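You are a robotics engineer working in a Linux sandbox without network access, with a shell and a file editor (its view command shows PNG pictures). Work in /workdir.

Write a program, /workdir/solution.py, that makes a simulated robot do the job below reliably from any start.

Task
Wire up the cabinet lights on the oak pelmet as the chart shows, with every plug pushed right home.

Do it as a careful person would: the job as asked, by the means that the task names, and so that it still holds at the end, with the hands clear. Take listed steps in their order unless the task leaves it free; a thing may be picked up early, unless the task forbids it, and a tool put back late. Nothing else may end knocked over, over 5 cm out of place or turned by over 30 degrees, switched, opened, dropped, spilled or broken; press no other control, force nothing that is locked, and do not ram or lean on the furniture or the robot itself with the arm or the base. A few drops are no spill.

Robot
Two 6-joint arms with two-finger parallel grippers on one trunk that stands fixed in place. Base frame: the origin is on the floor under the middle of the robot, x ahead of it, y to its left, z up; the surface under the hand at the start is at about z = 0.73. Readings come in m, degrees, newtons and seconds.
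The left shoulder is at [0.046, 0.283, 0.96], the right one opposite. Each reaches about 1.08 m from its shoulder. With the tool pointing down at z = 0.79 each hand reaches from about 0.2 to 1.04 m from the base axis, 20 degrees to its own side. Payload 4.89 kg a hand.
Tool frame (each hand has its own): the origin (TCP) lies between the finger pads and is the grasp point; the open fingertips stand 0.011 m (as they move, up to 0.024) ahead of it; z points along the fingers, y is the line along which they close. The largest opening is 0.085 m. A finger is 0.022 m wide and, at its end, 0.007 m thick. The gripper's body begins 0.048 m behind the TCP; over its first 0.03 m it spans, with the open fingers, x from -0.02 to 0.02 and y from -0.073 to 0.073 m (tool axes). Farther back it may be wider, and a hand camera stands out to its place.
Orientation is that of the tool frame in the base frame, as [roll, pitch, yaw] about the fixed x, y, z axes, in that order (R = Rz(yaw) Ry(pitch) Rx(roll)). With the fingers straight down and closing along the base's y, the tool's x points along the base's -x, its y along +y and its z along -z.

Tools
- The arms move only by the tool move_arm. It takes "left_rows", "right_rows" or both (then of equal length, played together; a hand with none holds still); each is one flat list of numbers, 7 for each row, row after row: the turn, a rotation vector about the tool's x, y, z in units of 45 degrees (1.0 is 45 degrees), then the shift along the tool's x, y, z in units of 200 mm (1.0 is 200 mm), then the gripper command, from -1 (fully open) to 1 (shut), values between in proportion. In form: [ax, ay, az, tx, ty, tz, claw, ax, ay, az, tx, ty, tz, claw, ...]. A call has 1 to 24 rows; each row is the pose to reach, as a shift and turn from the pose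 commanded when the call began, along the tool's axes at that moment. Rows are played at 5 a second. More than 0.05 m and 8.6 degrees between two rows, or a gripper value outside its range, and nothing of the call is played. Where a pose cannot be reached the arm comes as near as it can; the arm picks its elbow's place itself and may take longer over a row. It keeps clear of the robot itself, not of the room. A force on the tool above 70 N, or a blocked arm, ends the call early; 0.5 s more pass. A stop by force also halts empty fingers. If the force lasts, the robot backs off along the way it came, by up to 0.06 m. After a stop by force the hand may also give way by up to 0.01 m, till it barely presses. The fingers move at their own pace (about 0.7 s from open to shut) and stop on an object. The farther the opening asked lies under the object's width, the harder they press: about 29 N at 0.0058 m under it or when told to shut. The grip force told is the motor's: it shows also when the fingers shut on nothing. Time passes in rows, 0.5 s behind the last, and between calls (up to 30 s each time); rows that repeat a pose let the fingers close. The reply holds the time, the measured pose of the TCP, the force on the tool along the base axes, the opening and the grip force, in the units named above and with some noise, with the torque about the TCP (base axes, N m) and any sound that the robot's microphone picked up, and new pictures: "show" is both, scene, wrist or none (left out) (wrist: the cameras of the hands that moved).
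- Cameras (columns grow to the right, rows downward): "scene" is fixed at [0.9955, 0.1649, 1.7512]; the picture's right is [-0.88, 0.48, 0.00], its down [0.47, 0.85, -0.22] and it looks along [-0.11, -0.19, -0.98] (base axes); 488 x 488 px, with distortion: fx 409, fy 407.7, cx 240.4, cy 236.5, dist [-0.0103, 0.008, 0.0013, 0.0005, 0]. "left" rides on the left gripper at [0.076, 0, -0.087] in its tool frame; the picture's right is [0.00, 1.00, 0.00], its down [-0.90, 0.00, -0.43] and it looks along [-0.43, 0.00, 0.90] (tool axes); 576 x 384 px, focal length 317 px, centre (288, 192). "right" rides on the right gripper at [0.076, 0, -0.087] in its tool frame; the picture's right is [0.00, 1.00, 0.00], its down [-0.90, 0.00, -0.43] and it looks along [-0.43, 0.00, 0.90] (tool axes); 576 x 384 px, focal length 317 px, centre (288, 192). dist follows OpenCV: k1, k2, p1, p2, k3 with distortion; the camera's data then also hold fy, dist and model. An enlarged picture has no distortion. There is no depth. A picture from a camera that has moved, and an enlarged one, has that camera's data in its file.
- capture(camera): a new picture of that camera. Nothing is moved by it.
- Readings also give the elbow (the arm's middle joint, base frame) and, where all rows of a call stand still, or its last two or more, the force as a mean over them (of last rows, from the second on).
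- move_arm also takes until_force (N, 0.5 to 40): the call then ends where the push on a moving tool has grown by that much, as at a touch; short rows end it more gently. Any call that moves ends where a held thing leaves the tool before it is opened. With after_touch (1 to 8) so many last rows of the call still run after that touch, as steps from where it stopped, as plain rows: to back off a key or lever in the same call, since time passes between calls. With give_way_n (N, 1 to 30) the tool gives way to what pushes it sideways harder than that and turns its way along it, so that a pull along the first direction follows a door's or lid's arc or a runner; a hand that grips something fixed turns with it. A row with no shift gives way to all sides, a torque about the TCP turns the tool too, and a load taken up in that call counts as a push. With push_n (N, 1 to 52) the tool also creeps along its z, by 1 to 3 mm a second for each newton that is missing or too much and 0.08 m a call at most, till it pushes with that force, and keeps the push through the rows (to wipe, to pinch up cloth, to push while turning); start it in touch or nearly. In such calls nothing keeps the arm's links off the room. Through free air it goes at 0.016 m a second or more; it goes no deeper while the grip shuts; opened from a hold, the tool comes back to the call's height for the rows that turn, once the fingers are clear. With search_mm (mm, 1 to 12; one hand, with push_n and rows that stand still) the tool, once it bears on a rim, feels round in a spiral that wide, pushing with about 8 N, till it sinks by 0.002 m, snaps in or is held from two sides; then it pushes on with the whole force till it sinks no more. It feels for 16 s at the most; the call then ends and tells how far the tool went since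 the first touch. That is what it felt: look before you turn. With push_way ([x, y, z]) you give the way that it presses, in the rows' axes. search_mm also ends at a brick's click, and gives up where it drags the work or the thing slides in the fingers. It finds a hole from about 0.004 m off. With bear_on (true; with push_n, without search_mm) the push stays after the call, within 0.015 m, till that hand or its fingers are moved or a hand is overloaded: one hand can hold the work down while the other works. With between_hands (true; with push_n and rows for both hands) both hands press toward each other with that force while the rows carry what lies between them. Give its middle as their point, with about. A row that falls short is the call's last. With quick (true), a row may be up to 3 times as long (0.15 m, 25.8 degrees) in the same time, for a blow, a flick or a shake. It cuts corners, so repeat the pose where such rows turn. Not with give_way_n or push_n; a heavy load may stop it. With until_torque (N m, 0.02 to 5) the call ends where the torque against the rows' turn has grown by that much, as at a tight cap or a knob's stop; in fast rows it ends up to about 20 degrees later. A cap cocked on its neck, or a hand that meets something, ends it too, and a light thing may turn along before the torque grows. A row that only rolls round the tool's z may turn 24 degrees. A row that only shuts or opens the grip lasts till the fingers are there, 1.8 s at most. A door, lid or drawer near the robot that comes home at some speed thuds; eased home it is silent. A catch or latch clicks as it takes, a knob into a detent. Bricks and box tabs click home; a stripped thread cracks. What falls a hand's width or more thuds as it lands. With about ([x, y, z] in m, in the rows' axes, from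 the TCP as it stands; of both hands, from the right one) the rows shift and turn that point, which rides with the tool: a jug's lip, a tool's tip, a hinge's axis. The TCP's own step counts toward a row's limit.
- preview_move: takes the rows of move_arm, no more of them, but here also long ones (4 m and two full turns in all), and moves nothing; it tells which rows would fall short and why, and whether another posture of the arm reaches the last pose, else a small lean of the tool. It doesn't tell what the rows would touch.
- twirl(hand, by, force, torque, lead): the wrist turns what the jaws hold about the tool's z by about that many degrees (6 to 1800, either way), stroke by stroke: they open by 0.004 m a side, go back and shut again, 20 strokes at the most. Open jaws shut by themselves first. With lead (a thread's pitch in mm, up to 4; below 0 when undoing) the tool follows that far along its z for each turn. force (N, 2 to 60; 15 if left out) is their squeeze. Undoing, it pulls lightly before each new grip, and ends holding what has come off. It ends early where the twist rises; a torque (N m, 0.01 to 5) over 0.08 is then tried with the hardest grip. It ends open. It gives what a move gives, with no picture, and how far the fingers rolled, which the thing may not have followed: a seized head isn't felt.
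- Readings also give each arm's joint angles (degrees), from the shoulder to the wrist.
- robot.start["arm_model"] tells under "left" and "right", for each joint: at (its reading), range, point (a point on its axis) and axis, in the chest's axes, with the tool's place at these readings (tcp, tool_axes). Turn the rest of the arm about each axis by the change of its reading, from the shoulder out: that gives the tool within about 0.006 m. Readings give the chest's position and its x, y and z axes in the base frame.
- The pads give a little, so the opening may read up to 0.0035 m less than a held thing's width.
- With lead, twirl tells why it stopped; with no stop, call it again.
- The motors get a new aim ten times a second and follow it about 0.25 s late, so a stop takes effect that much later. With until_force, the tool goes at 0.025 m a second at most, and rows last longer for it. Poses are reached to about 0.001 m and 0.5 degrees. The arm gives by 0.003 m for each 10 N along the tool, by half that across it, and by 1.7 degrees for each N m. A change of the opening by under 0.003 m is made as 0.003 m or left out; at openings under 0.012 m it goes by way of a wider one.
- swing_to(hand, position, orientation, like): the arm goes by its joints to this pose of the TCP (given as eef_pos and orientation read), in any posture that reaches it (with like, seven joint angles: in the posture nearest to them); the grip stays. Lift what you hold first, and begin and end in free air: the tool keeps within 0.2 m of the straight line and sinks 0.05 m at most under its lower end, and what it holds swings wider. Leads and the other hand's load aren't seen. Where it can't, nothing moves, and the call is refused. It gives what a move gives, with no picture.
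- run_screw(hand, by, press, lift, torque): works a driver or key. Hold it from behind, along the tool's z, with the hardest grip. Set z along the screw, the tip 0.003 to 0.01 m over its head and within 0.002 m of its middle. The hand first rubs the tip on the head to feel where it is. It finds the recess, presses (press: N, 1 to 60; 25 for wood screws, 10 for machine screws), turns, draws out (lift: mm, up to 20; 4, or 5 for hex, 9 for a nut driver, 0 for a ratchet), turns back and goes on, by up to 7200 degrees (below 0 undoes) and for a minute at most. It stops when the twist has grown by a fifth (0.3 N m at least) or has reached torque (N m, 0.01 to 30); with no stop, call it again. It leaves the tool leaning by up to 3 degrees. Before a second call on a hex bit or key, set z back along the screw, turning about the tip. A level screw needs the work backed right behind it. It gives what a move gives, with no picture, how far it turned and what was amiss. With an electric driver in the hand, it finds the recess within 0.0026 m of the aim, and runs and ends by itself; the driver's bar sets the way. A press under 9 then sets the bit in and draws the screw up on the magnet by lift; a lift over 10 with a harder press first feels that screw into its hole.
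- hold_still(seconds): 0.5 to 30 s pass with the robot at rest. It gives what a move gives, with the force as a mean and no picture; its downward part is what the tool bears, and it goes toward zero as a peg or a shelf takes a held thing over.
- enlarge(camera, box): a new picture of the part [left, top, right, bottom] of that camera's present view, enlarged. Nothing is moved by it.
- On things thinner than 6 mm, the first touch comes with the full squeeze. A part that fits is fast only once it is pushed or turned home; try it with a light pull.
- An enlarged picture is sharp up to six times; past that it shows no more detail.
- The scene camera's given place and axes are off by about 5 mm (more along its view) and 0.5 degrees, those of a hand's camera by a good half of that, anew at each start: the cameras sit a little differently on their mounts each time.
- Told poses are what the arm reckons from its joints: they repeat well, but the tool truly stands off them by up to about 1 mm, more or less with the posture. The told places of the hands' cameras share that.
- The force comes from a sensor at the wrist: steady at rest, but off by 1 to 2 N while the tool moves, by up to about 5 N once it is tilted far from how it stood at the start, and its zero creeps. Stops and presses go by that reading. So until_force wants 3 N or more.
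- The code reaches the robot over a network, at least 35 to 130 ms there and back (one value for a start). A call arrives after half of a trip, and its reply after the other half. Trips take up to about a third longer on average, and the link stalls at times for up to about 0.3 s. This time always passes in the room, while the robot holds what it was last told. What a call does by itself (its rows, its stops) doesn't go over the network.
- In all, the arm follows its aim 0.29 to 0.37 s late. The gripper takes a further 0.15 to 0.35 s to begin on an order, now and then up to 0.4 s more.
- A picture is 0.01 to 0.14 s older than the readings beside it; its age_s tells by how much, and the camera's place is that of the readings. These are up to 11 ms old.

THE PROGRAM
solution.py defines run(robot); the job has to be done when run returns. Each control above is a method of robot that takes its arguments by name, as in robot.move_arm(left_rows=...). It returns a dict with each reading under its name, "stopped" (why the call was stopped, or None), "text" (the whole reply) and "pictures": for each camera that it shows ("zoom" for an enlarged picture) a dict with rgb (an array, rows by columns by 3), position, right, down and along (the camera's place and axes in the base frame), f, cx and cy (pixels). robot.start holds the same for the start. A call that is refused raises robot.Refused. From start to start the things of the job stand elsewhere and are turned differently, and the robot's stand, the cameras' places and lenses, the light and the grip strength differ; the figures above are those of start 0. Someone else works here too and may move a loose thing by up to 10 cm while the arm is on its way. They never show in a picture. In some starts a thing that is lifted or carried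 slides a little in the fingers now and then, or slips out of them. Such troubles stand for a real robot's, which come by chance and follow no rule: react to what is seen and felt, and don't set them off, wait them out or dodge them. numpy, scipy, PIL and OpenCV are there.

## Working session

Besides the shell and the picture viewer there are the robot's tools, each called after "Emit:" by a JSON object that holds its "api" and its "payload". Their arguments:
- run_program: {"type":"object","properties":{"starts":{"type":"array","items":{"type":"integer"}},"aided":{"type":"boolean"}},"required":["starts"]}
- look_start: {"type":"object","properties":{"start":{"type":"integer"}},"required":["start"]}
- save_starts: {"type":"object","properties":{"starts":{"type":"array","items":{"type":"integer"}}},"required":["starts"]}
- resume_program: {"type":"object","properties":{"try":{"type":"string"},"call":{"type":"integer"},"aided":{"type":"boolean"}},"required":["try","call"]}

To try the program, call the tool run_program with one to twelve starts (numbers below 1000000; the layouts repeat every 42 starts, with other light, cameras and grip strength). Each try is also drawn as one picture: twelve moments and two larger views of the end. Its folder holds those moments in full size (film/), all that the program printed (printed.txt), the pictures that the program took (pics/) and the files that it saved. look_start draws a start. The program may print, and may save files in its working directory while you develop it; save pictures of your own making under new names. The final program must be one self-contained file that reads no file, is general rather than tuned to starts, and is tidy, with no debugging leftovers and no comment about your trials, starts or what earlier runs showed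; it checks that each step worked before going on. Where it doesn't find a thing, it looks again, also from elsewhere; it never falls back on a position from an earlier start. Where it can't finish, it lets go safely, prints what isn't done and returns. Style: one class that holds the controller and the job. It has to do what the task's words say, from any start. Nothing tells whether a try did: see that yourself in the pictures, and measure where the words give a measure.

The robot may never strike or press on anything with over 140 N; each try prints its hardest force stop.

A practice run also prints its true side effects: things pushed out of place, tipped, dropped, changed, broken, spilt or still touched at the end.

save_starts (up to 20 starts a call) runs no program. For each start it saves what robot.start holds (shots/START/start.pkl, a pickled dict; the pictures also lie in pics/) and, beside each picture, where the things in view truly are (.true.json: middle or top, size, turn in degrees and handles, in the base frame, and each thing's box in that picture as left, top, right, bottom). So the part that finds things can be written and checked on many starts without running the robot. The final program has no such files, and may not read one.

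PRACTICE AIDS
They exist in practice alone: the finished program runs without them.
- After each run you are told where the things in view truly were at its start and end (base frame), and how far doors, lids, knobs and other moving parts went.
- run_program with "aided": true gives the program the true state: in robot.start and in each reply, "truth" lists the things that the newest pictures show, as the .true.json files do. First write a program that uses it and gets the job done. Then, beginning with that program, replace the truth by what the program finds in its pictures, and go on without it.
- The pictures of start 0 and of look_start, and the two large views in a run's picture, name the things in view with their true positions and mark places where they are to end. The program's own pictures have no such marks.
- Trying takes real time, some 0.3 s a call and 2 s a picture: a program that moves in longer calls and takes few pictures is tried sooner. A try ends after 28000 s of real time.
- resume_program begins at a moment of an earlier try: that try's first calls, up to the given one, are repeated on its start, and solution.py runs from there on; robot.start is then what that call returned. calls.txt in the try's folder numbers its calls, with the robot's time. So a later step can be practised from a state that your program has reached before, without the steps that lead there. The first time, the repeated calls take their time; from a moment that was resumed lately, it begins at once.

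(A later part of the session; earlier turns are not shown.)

Emit:
{"api": "run_program", "payload": {"starts": [146,168,171,174,175,186,187,189,190,191,192,193]}}

```text
start 146: the program ran to its end; ended at 782 s after 457 calls; force stops 0; side effects: none; picture: runs/017_start146/film.png
truly, at the start (base frame, m): red supply lead middle [0.809, -0.305, 0.733]; red supply plug middle [0.861, -0.225, 0.736], turned 77.0 degrees; red supply plug middle [0.822, -0.211, 0.736], turned 57.0 degrees; red supply lead middle [0.742, -0.177, 0.733]; red supply plug middle [0.739, -0.082, 0.736], turned 112.0 degrees; red supply plug middle [0.699, -0.092, 0.736], turned 91.0 degrees; white lamp lead middle [0.938, -0.137, 0.732]; white lamp plug middle [0.883, -0.014, 0.736], turned 132.0 degrees; white lamp plug middle [0.848, -0.037, 0.736], turned 122.0 degrees; white lamp lead middle [0.942, 0.274, 0.732]; white lamp plug middle [0.933, 0.14, 0.736], turned 83.0 degrees; white lamp plug middle [0.892, 0.15, 0.736], turned 78.0 degrees; white lamp lead middle [0.708, 0.116, 0.732]; white lamp plug middle [0.743, -0.014, 0.736], turned 102.0 degrees; white lamp plug middle [0.701, -0.018, 0.736], turned 98.0 degrees; wiring chart middle [0.415, -0.017, 0.863], turned 91.0 degrees
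truly, at the end (base frame, m): red supply lead middle [0.77, -0.231, 0.746]; red supply plug middle [0.678, -0.198, 0.76], turned 162.0 degrees; red supply plug middle [0.678, -0.26, 0.76], turned -139.0 degrees; red supply lead middle [0.765, -0.128, 0.746]; red supply plug middle [0.678, -0.152, 0.76], turned -88.0 degrees; red supply plug middle [0.678, -0.098, 0.76], turned -31.0 degrees; white lamp lead middle [0.794, 0.064, 0.744]; white lamp plug middle [0.676, 0.182, 0.76], turned 142.0 degrees; white lamp plug middle [0.676, -0.054, 0.76], turned 73.0 degrees; white lamp lead middle [0.789, 0.126, 0.745]; white lamp plug middle [0.676, -0.01, 0.76], turned 120.0 degrees; white lamp plug middle [0.676, 0.261, 0.76], turned -133.0 degrees; white lamp lead middle [0.795, 0.094, 0.741]; white lamp plug middle [0.676, 0.103, 0.76], turned -166.0 degrees; white lamp plug middle [0.676, 0.034, 0.76], turned 145.0 degrees; wiring chart middle [0.415, -0.017, 0.863], turned 91.0 degrees

start 168: the program ran to its end; ended at 784 s after 461 calls; force stops 0; side effects: none; picture: runs/017_start168/film.png
truly, at the start (base frame, m): red supply lead middle [0.905, -0.305, 0.733]; red supply plug middle [0.879, -0.213, 0.736], turned 126.0 degrees; red supply plug middle [0.842, -0.233, 0.736], turned 105.0 degrees; red supply lead middle [0.699, -0.248, 0.733]; red supply plug middle [0.753, -0.174, 0.736], turned 74.0 degrees; red supply plug middle [0.718, -0.152, 0.736], turned -77.0 degrees; white lamp lead middle [0.837, -0.136, 0.732]; white lamp plug middle [0.904, -0.019, 0.736], turned 68.0 degrees; white lamp plug middle [0.865, -0.006, 0.736], turned 72.0 degrees; white lamp lead middle [0.838, 0.239, 0.734]; white lamp plug middle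 [0.906, 0.122, 0.736], turned 149.0 degrees; white lamp plug middle [0.868, 0.11, 0.736], turned -68.0 degrees; white lamp lead middle [0.785, 0.114, 0.734]; white lamp plug middle [0.769, -0.019, 0.736], turned -28.0 degrees; white lamp plug middle [0.728, -0.009, 0.736], turned 2.0 degrees; wiring chart middle [0.42, 0.072, 0.863], turned 90.0 degrees
truly, at the end (base frame, m): red supply lead middle [0.77, -0.229, 0.746]; red supply plug middle [0.678, -0.198, 0.76], turned -176.0 degrees; red supply plug middle [0.678, -0.26, 0.76], turned 35.0 degrees; red supply lead middle [0.768, -0.112, 0.746]; red supply plug middle [0.678, -0.098, 0.76], turned 15.0 degrees; red supply plug middle [0.678, -0.152, 0.76], turned -99.0 degrees; white lamp lead middle [0.789, 0.057, 0.742]; white lamp plug middle [0.676, 0.182, 0.76], turned 162.0 degrees; white lamp plug middle [0.676, -0.054, 0.76], turned 9.0 degrees; white lamp lead middle [0.78, 0.128, 0.74]; white lamp plug middle [0.676, -0.01, 0.76], turned -178.0 degrees; white lamp plug middle [0.676, 0.261, 0.76], turned -38.0 degrees; white lamp lead middle [0.733, 0.149, 0.753]; white lamp plug middle [0.676, 0.034, 0.76], turned -94.0 degrees; white lamp plug middle [0.676, 0.103, 0.76], turned -128.0 degrees; wiring chart middle [0.42, 0.072, 0.863], turned 90.0 degrees

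start 171: the program ran to its end; ended at 801 s after 458 calls; force stops 0; side effects: none; picture: runs/017_start171/film.png
truly, at the start (base frame, m): red supply lead middle [0.624, -0.463, 0.733]; red supply plug middle [0.674, -0.382, 0.736], turned 80.0 degrees; red supply plug middle [0.635, -0.368, 0.736], turned -104.0 degrees; red supply lead middle [0.629, -0.286, 0.733]; red supply plug middle [0.634, -0.19, 0.736], turned 110.0 degrees; red supply plug middle [0.593, -0.197, 0.736], turned 84.0 degrees; white lamp lead middle [0.73, -0.095, 0.732]; white lamp plug middle [0.808, 0.015, 0.736], turned 73.0 degrees; white lamp plug middle [0.77, 0.033, 0.736], turned 63.0 degrees; white lamp lead middle [0.813, 0.236, 0.732]; white lamp plug middle [0.759, 0.113, 0.736], turned 63.0 degrees; white lamp plug middle [0.724, 0.136, 0.736], turned 59.0 degrees; white lamp lead middle [0.67, 0.132, 0.732]; white lamp plug middle [0.697, 0.0, 0.736], turned 99.0 degrees; white lamp plug middle [0.655, -0.002, 0.736], turned 94.0 degrees; wiring chart middle [0.318, -0.035, 0.863], turned 89.0 degrees
truly, at the end (base frame, m): red supply lead middle [0.669, -0.179, 0.746]; red supply plug middle [0.578, -0.148, 0.76], turned -108.0 degrees; red supply plug middle [0.578, -0.202, 0.76], turned -21.0 degrees; red supply lead middle [0.656, -0.296, 0.747]; red supply plug middle [0.578, -0.31, 0.76], turned -6.0 degrees; red supply plug middle [0.578, -0.248, 0.76], turned -95.0 degrees; white lamp lead middle [0.66, -0.042, 0.742]; white lamp plug middle [0.576, 0.053, 0.76], turned -37.0 degrees; white lamp plug middle [0.576, -0.016, 0.76], turned -35.0 degrees; white lamp lead middle [0.687, 0.077, 0.741]; white lamp plug middle [0.576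, -0.06, 0.76], turned -98.0 degrees; white lamp plug middle [0.576, 0.211, 0.76], turned 153.0 degrees; white lamp lead middle [0.667, -0.029, 0.744]; white lamp plug middle [0.576, -0.104, 0.76], turned -174.0 degrees; white lamp plug middle [0.576, 0.132, 0.76], turned 160.0 degrees; wiring chart middle [0.318, -0.035, 0.863], turned 89.0 degrees

start 174: the program ran to its end; ended at 791 s after 465 calls; force stops 1, the hardest at 91 N; side effects: none; picture: runs/017_start174/film.png
truly, at the start (base frame, m): red supply lead middle [0.923, -0.248, 0.733]; red supply plug middle [0.905, -0.155, 0.736], turned 122.0 degrees; red supply plug middle [0.867, -0.172, 0.736], turned 101.0 degrees; red supply lead middle [0.77, -0.147, 0.733]; red supply plug middle [0.787, -0.053, 0.736], turned 99.0 degrees; red supply plug middle [0.745, -0.055, 0.736], turned 79.0 degrees; white lamp lead middle [0.78, -0.09, 0.733]; white lamp plug middle [0.809, 0.039, 0.736], turned 54.0 degrees; white lamp plug middle [0.767, 0.046, 0.736], turned 92.0 degrees; white lamp lead middle [0.813, 0.323, 0.732]; white lamp plug middle [0.81, 0.189, 0.736], turned 86.0 degrees; white lamp plug middle [0.769, 0.196, 0.736], turned 81.0 degrees; white lamp lead middle [0.642, 0.076, 0.732]; white lamp plug middle [0.693, -0.036, 0.736], turned 111.0 degrees; white lamp plug middle [0.659, -0.06, 0.736], turned 178.0 degrees; wiring chart middle [0.4, -0.023, 0.863], turned 92.0 degrees
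truly, at the end (base frame, m): red supply lead middle [0.72, -0.127, 0.746]; red supply plug middle [0.628, -0.098, 0.76], turned -5.0 degrees; red supply plug middle [0.628, -0.152, 0.76], turned -52.0 degrees; red supply lead middle [0.684, -0.272, 0.744]; red supply plug middle [0.628, -0.198, 0.76], turned 89.0 degrees; red supply plug middle [0.628, -0.26, 0.76], turned 87.0 degrees; white lamp lead middle [0.752, 0.051, 0.747]; white lamp plug middle [0.626, 0.103, 0.759], turned -1.0 degrees; white lamp plug middle [0.626, 0.034, 0.76], turned -44.0 degrees; white lamp lead middle [0.733, 0.132, 0.749]; white lamp plug middle [0.626, -0.01, 0.76], turned -89.0 degrees; white lamp plug middle [0.626, 0.261, 0.76], turned 5.0 degrees; white lamp lead middle [0.682, 0.063, 0.749]; white lamp plug middle [0.626, 0.182, 0.76], turned -37.0 degrees; white lamp plug middle [0.626, -0.054, 0.76], turned 100.0 degrees; wiring chart middle [0.4, -0.023, 0.863], turned 92.0 degrees

start 175: the program ran to its end; ended at 665 s after 418 calls; force stops 0; side effects: none; picture: runs/017_start175/film.png
truly, at the start (base frame, m): red supply lead middle [0.672, -0.355, 0.733]; red supply plug middle [0.743, -0.291, 0.736], turned 62.0 degrees; red supply plug middle [0.709, -0.267, 0.736], turned 41.0 degrees; red supply lead middle [0.738, -0.148, 0.733]; red supply plug middle [0.789, -0.068, 0.736], turned 78.0 degrees; red supply plug middle [0.749, -0.054, 0.736], turned 58.0 degrees; white lamp lead middle [0.921, -0.096, 0.732]; white lamp plug middle [0.903, 0.037, 0.736], turned 115.0 degrees; white lamp plug middle [0.863, 0.025, 0.736], turned 106.0 degrees; white lamp lead middle [0.808, 0.419, 0.733]; white lamp plug middle [0.849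, 0.291, 0.736], turned -175.0 degrees; white lamp plug middle [0.812, 0.285, 0.736], turned 95.0 degrees; white lamp lead middle [0.768, 0.299, 0.732]; white lamp plug middle [0.769, 0.165, 0.736], turned -177.0 degrees; white lamp plug middle [0.728, 0.17, 0.736], turned 81.0 degrees; wiring chart middle [0.426, 0.025, 0.863], turned 93.0 degrees
truly, at the end (base frame, m): red supply lead middle [0.77, -0.179, 0.746]; red supply plug middle [0.678, -0.148, 0.76], turned 64.0 degrees; red supply plug middle [0.678, -0.21, 0.76], turned -165.0 degrees; red supply lead middle [0.77, -0.076, 0.746]; red supply plug middle [0.678, -0.048, 0.76], turned -1.0 degrees; red supply plug middle [0.678, -0.102, 0.76], turned 8.0 degrees; white lamp lead middle [0.788, 0.174, 0.745]; white lamp plug middle [0.676, 0.311, 0.76], turned 168.0 degrees; white lamp plug middle [0.676, 0.04, 0.76], turned 77.0 degrees; white lamp lead middle [0.795, 0.118, 0.744]; white lamp plug middle [0.676, -0.004, 0.76], turned 119.0 degrees; white lamp plug middle [0.676, 0.232, 0.76], turned -132.0 degrees; white lamp lead middle [0.806, 0.129, 0.741]; white lamp plug middle [0.676, 0.084, 0.76], turned -146.0 degrees; white lamp plug middle [0.676, 0.153, 0.76], turned 126.0 degrees; wiring chart middle [0.426, 0.025, 0.863], turned 93.0 degrees

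start 186: the program ran to its end; ended at 764 s after 449 calls; force stops 0; side effects: none; picture: runs/017_start186/film.png
truly, at the start (base frame, m): red supply lead middle [0.656, -0.518, 0.733]; red supply plug middle [0.695, -0.431, 0.736], turned 86.0 degrees; red supply plug middle [0.654, -0.422, 0.736], turned 65.0 degrees; red supply lead middle [0.666, -0.264, 0.733]; red supply plug middle [0.659, -0.169, 0.736], turned 114.0 degrees; red supply plug middle [0.619, -0.181, 0.736], turned 93.0 degrees; white lamp lead middle [0.797, -0.129, 0.732]; white lamp plug middle [0.78, 0.005, 0.736], turned 115.0 degrees; white lamp plug middle [0.739, -0.007, 0.736], turned 105.0 degrees; white lamp lead middle [0.787, 0.257, 0.732]; white lamp plug middle [0.768, 0.124, 0.736], turned 79.0 degrees; white lamp plug middle [0.727, 0.137, 0.736], turned 74.0 degrees; white lamp lead middle [0.675, 0.034, 0.732]; white lamp plug middle [0.699, -0.098, 0.736], turned 97.0 degrees; white lamp plug middle [0.657, -0.099, 0.736], turned 93.0 degrees; oak oil bottle middle [0.737, -0.673, 0.783], turned 90.0 degrees
truly, at the end (base frame, m): red supply lead middle [0.67, -0.33, 0.746]; red supply plug middle [0.578, -0.298, 0.76], turned 44.0 degrees; red supply plug middle [0.578, -0.36, 0.76], turned -26.0 degrees; red supply lead middle [0.67, -0.226, 0.746]; red supply plug middle [0.578, -0.198, 0.76], turned -68.0 degrees; red supply plug middle [0.578, -0.252, 0.76], turned 79.0 degrees; white lamp lead middle [0.706, -0.022, 0.743]; white lamp plug middle [0.576, 0.003, 0.76], turned 26.0 degrees; white lamp plug middle [0.576, -0.066, 0.76], turned -145.0 degrees; white lamp lead middle [0.689, 0.026, 0.745]; white lamp plug middle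 [0.576, -0.11, 0.76], turned 111.0 degrees; white lamp plug middle [0.576, 0.161, 0.76], turned 159.0 degrees; white lamp lead middle [0.678, -0.014, 0.744]; white lamp plug middle [0.576, -0.154, 0.76], turned -156.0 degrees; white lamp plug middle [0.576, 0.082, 0.76], turned -114.0 degrees; wiring chart middle [0.325, -0.135, 0.863], turned 92.0 degrees

start 187: the program ran to its end; ended at 682 s after 410 calls; force stops 0; side effects: none; picture: runs/017_start187/film.png
truly, at the start (base frame, m): red supply lead middle [0.842, -0.376, 0.733]; red supply plug middle [0.842, -0.281, 0.736], turned 110.0 degrees; red supply plug middle [0.801, -0.29, 0.736], turned 81.0 degrees; red supply lead middle [0.647, -0.276, 0.733]; red supply plug middle [0.637, -0.181, 0.736], turned 116.0 degrees; red supply plug middle [0.597, -0.195, 0.736], turned 96.0 degrees; white lamp lead middle [0.763, -0.191, 0.732]; white lamp plug middle [0.745, -0.055, 0.736], turned 136.0 degrees; white lamp plug middle [0.709, -0.077, 0.736], turned 110.0 degrees; white lamp lead middle [0.703, 0.222, 0.732]; white lamp plug middle [0.779, 0.111, 0.736], turned 121.0 degrees; white lamp plug middle [0.741, 0.093, 0.736], turned 117.0 degrees; white lamp lead middle [0.635, 0.031, 0.732]; white lamp plug middle [0.64, -0.104, 0.736], turned 89.0 degrees; white lamp plug middle [0.599, -0.099, 0.736], turned 85.0 degrees; wiring chart middle [0.339, -0.091, 0.863], turned 89.0 degrees
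truly, at the end (base frame, m): red supply lead middle [0.67, -0.227, 0.746]; red supply plug middle [0.578, -0.198, 0.76], turned -31.0 degrees; red supply plug middle [0.578, -0.252, 0.76], turned -60.0 degrees; red supply lead middle [0.647, -0.363, 0.745]; red supply plug middle [0.578, -0.298, 0.76], turned -88.0 degrees; red supply plug middle [0.578, -0.36, 0.76], turned 168.0 degrees; white lamp lead middle [0.693, -0.045, 0.742]; white lamp plug middle [0.576, 0.082, 0.76], turned -3.0 degrees; white lamp plug middle [0.576, -0.154, 0.76], turned -67.0 degrees; white lamp lead middle [0.686, 0.023, 0.745]; white lamp plug middle [0.576, -0.11, 0.76], turned 143.0 degrees; white lamp plug middle [0.576, 0.161, 0.76], turned -56.0 degrees; white lamp lead middle [0.674, 0.022, 0.741]; white lamp plug middle [0.576, 0.003, 0.76], turned 124.0 degrees; white lamp plug middle [0.576, -0.066, 0.76], turned 78.0 degrees; wiring chart middle [0.339, -0.091, 0.863], turned 89.0 degrees

start 189: the program ran to its end; ended at 767 s after 452 calls; force stops 0; side effects: none; picture: runs/017_start189/film.png
truly, at the start (base frame, m): red supply lead middle [0.812, -0.247, 0.733]; red supply plug middle [0.856, -0.161, 0.736], turned -104.0 degrees; red supply plug middle [0.813, -0.153, 0.737], turned 74.0 degrees; red supply lead middle [0.77, -0.222, 0.734]; red supply plug middle [0.756, -0.128, 0.736], turned 5.0 degrees; red supply plug middle [0.716, -0.144, 0.736], turned -3.0 degrees; white lamp lead middle [0.848, -0.065, 0.733]; white lamp plug middle [0.86, 0.03, 0.736], turned 77.0 degrees; white lamp plug middle [0.827, 0.055, 0.736], turned 99.0 degrees; white lamp lead middle [0.935, 0.319, 0.732]; white lamp plug middle [0.888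, 0.193, 0.736], turned 67.0 degrees; white lamp plug middle [0.851, 0.214, 0.736], turned 62.0 degrees; white lamp lead middle [0.808, 0.281, 0.732]; white lamp plug middle [0.758, 0.156, 0.736], turned 65.0 degrees; white lamp plug middle [0.722, 0.177, 0.736], turned 61.0 degrees; wiring chart middle [0.43, 0.15, 0.863], turned 88.0 degrees
truly, at the end (base frame, m): red supply lead middle [0.736, -0.203, 0.742]; red supply plug middle [0.678, -0.148, 0.76], turned -29.0 degrees; red supply plug middle [0.678, -0.21, 0.76], turned -7.0 degrees; red supply lead middle [0.735, -0.123, 0.751]; red supply plug middle [0.678, -0.048, 0.76], turned 75.0 degrees; red supply plug middle [0.678, -0.102, 0.76], turned 89.0 degrees; white lamp lead middle [0.78, 0.131, 0.742]; white lamp plug middle [0.676, 0.232, 0.76], turned 138.0 degrees; white lamp plug middle [0.676, -0.004, 0.76], turned 46.0 degrees; white lamp lead middle [0.788, 0.177, 0.743]; white lamp plug middle [0.676, 0.04, 0.76], turned -176.0 degrees; white lamp plug middle [0.676, 0.311, 0.76], turned -118.0 degrees; white lamp lead middle [0.795, 0.16, 0.741]; white lamp plug middle [0.676, 0.084, 0.76], turned -131.0 degrees; white lamp plug middle [0.676, 0.153, 0.76], turned -150.0 degrees; wiring chart middle [0.43, 0.15, 0.863], turned 88.0 degrees

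start 190: the program ran to its end; ended at 730 s after 427 calls; force stops 0; side effects: none; picture: runs/017_start190/film.png
truly, at the start (base frame, m): red supply lead middle [0.661, -0.437, 0.733]; red supply plug middle [0.682, -0.344, 0.736], turned 98.0 degrees; red supply plug middle [0.64, -0.344, 0.736], turned 77.0 degrees; red supply lead middle [0.652, -0.236, 0.733]; red supply plug middle [0.64, -0.141, 0.736], turned 117.0 degrees; red supply plug middle [0.601, -0.155, 0.736], turned 97.0 degrees; white lamp lead middle [0.709, -0.03, 0.732]; white lamp plug middle [0.748, 0.087, 0.736], turned 67.0 degrees; white lamp plug middle [0.711, 0.108, 0.736], turned 29.0 degrees; white lamp lead middle [0.702, 0.331, 0.732]; white lamp plug middle [0.734, 0.2, 0.736], turned 101.0 degrees; white lamp plug middle [0.692, 0.197, 0.736], turned 96.0 degrees; white lamp lead middle [0.66, 0.118, 0.732]; white lamp plug middle [0.687, -0.014, 0.736], turned 93.0 degrees; white lamp plug middle [0.645, -0.016, 0.736], turned 94.0 degrees; wiring chart middle [0.317, -0.048, 0.863], turned 89.0 degrees
truly, at the end (base frame, m): red supply lead middle [0.663, -0.232, 0.746]; red supply plug middle [0.578, -0.26, 0.76], turned 111.0 degrees; red supply plug middle [0.578, -0.198, 0.76], turned -72.0 degrees; red supply lead middle [0.67, -0.125, 0.746]; red supply plug middle [0.578, -0.098, 0.76], turned 57.0 degrees; red supply plug middle [0.578, -0.152, 0.76], turned -176.0 degrees; white lamp lead middle [0.685, 0.123, 0.74]; white lamp plug middle [0.576, 0.103, 0.76], turned 46.0 degrees; white lamp plug middle [0.576, 0.034, 0.76], turned 38.0 degrees; white lamp lead middle [0.689, 0.127, 0.744]; white lamp plug middle [0.576,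 -0.01, 0.76], turned 176.0 degrees; white lamp plug middle [0.576, 0.261, 0.76], turned -174.0 degrees; white lamp lead middle [0.683, 0.068, 0.744]; white lamp plug middle [0.576, -0.054, 0.76], turned 157.0 degrees; white lamp plug middle [0.576, 0.182, 0.76], turned -90.0 degrees; wiring chart middle [0.317, -0.048, 0.863], turned 89.0 degrees

start 191: the program ran to its end; ended at 733 s after 429 calls; force stops 0; side effects: none; picture: runs/017_start191/film.png
truly, at the start (base frame, m): red supply lead middle [0.745, -0.251, 0.733]; red supply plug middle [0.78, -0.162, 0.736], turned 89.0 degrees; red supply plug middle [0.738, -0.156, 0.736], turned 69.0 degrees; red supply lead middle [0.614, -0.129, 0.733]; red supply plug middle [0.678, -0.058, 0.736], turned 68.0 degrees; red supply plug middle [0.642, -0.038, 0.736], turned 47.0 degrees; white lamp lead middle [0.816, -0.036, 0.732]; white lamp plug middle [0.817, 0.099, 0.736], turned 107.0 degrees; white lamp plug middle [0.776, 0.093, 0.736], turned 97.0 degrees; white lamp lead middle [0.572, 0.511, 0.732]; white lamp plug middle [0.645, 0.398, 0.736], turned 161.0 degrees; white lamp plug middle [0.607, 0.381, 0.736], turned 116.0 degrees; white lamp lead middle [0.655, 0.302, 0.732]; white lamp plug middle [0.694, 0.186, 0.736], turned 82.0 degrees; white lamp plug middle [0.652, 0.178, 0.736], turned 112.0 degrees; oak oil bottle middle [0.737, -0.473, 0.783], turned 90.0 degrees
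truly, at the end (base frame, m): red supply lead middle [0.67, -0.133, 0.745]; red supply plug middle [0.578, -0.098, 0.76], turned 5.0 degrees; red supply plug middle [0.578, -0.16, 0.76], turned -124.0 degrees; red supply lead middle [0.67, -0.027, 0.746]; red supply plug middle [0.578, 0.002, 0.76], turned 179.0 degrees; red supply plug middle [0.578, -0.052, 0.76], turned 41.0 degrees; white lamp lead middle [0.694, 0.163, 0.745]; white lamp plug middle [0.576, 0.282, 0.76], turned -89.0 degrees; white lamp plug middle [0.576, 0.046, 0.76], turned -33.0 degrees; white lamp lead middle [0.688, 0.225, 0.744]; white lamp plug middle [0.576, 0.09, 0.76], turned 136.0 degrees; white lamp plug middle [0.576, 0.361, 0.76], turned -31.0 degrees; white lamp lead middle [0.697, 0.178, 0.741]; white lamp plug middle [0.576, 0.134, 0.76], turned 118.0 degrees; white lamp plug middle [0.576, 0.203, 0.76], turned -146.0 degrees; wiring chart middle [0.329, 0.102, 0.863], turned 88.0 degrees

start 192: the program ran to its end; ended at 718 s after 416 calls; force stops 0; side effects: none; picture: runs/017_start192/film.png
truly, at the start (base frame, m): red supply lead middle [0.866, -0.304, 0.733]; red supply plug middle [0.913, -0.221, 0.736], turned 80.0 degrees; red supply plug middle [0.873, -0.209, 0.736], turned 60.0 degrees; red supply lead middle [0.704, -0.212, 0.733]; red supply plug middle [0.743, -0.125, 0.736], turned 86.0 degrees; red supply plug middle [0.702, -0.117, 0.736], turned 66.0 degrees; white lamp lead middle [0.932, -0.042, 0.732]; white lamp plug middle [0.891, 0.086, 0.736], turned 125.0 degrees; white lamp plug middle [0.854, 0.068, 0.736], turned 115.0 degrees; white lamp lead middle [0.855, 0.313, 0.732]; white lamp plug middle [0.869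, 0.179, 0.736], turned 93.0 degrees; white lamp plug middle [0.827, 0.181, 0.736], turned 88.0 degrees; white lamp lead middle [0.726, 0.161, 0.732]; white lamp plug middle [0.757, 0.03, 0.736], turned 100.0 degrees; white lamp plug middle [0.715, 0.027, 0.736], turned 96.0 degrees; wiring chart middle [0.436, -0.025, 0.863], turned 91.0 degrees
truly, at the end (base frame, m): red supply lead middle [0.77, -0.129, 0.745]; red supply plug middle [0.678, -0.098, 0.76], turned -45.0 degrees; red supply plug middle [0.678, -0.152, 0.76], turned 5.0 degrees; red supply lead middle [0.747, -0.263, 0.745]; red supply plug middle [0.678, -0.198, 0.76], turned -175.0 degrees; red supply plug middle [0.678, -0.26, 0.76], turned -172.0 degrees; white lamp lead middle [0.794, 0.064, 0.743]; white lamp plug middle [0.676, 0.182, 0.76], turned 11.0 degrees; white lamp plug middle [0.676, -0.054, 0.76], turned 18.0 degrees; white lamp lead middle [0.785, 0.12, 0.746]; white lamp plug middle [0.676, -0.01, 0.76], turned 153.0 degrees; white lamp plug middle [0.676, 0.261, 0.76], turned 167.0 degrees; white lamp lead middle [0.803, 0.094, 0.741]; white lamp plug middle [0.676, 0.034, 0.76], turned -96.0 degrees; white lamp plug middle [0.676, 0.103, 0.76], turned 99.0 degrees; wiring chart middle [0.436, -0.025, 0.863], turned 91.0 degrees

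start 193: the program ran to its end; ended at 680 s after 404 calls; force stops 0; side effects: none; picture: runs/017_start193/film.png
truly, at the start (base frame, m): red supply lead middle [0.758, -0.208, 0.733]; red supply plug middle [0.768, -0.113, 0.736], turned 105.0 degrees; red supply plug middle [0.726, -0.119, 0.736], turned 84.0 degrees; red supply lead middle [0.632, -0.079, 0.733]; red supply plug middle [0.69, -0.003, 0.736], turned 73.0 degrees; red supply plug middle [0.652, 0.014, 0.736], turned 52.0 degrees; white lamp lead middle [0.735, -0.027, 0.732]; white lamp plug middle [0.819, 0.079, 0.736], turned 69.0 degrees; white lamp plug middle [0.782, 0.099, 0.736], turned 59.0 degrees; white lamp lead middle [0.815, 0.412, 0.732]; white lamp plug middle [0.787, 0.281, 0.736], turned 75.0 degrees; white lamp plug middle [0.748, 0.296, 0.736], turned 70.0 degrees; white lamp lead middle [0.661, 0.231, 0.732]; white lamp plug middle [0.682, 0.099, 0.736], turned 96.0 degrees; white lamp plug middle [0.64, 0.098, 0.736], turned 92.0 degrees; oak oil bottle middle [0.737, -0.473, 0.783], turned 90.0 degrees
truly, at the end (base frame, m): red supply lead middle [0.67, -0.129, 0.746]; red supply plug middle [0.578, -0.098, 0.76], turned -144.0 degrees; red supply plug middle [0.578, -0.16, 0.76], turned 15.0 degrees; red supply lead middle [0.669, -0.032, 0.745]; red supply plug middle [0.578, 0.002, 0.76], turned -3.0 degrees; red supply plug middle [0.578, -0.052, 0.76], turned 59.0 degrees; white lamp lead middle [0.694, 0.163, 0.744]; white lamp plug middle [0.576, 0.282, 0.76], turned -114.0 degrees; white lamp plug middle [0.576, 0.046, 0.76], turned -19.0 degrees; white lamp lead middle [0.681, 0.217, 0.744]; white lamp plug middle [0.576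, 0.09, 0.76], turned -168.0 degrees; white lamp plug middle [0.576, 0.361, 0.76], turned 3.0 degrees; white lamp lead middle [0.705, 0.187, 0.741]; white lamp plug middle [0.576, 0.134, 0.76], turned -109.0 degrees; white lamp plug middle [0.576, 0.203, 0.76], turned -159.0 degrees; wiring chart middle [0.316, 0.112, 0.863], turned 89.0 degrees
```

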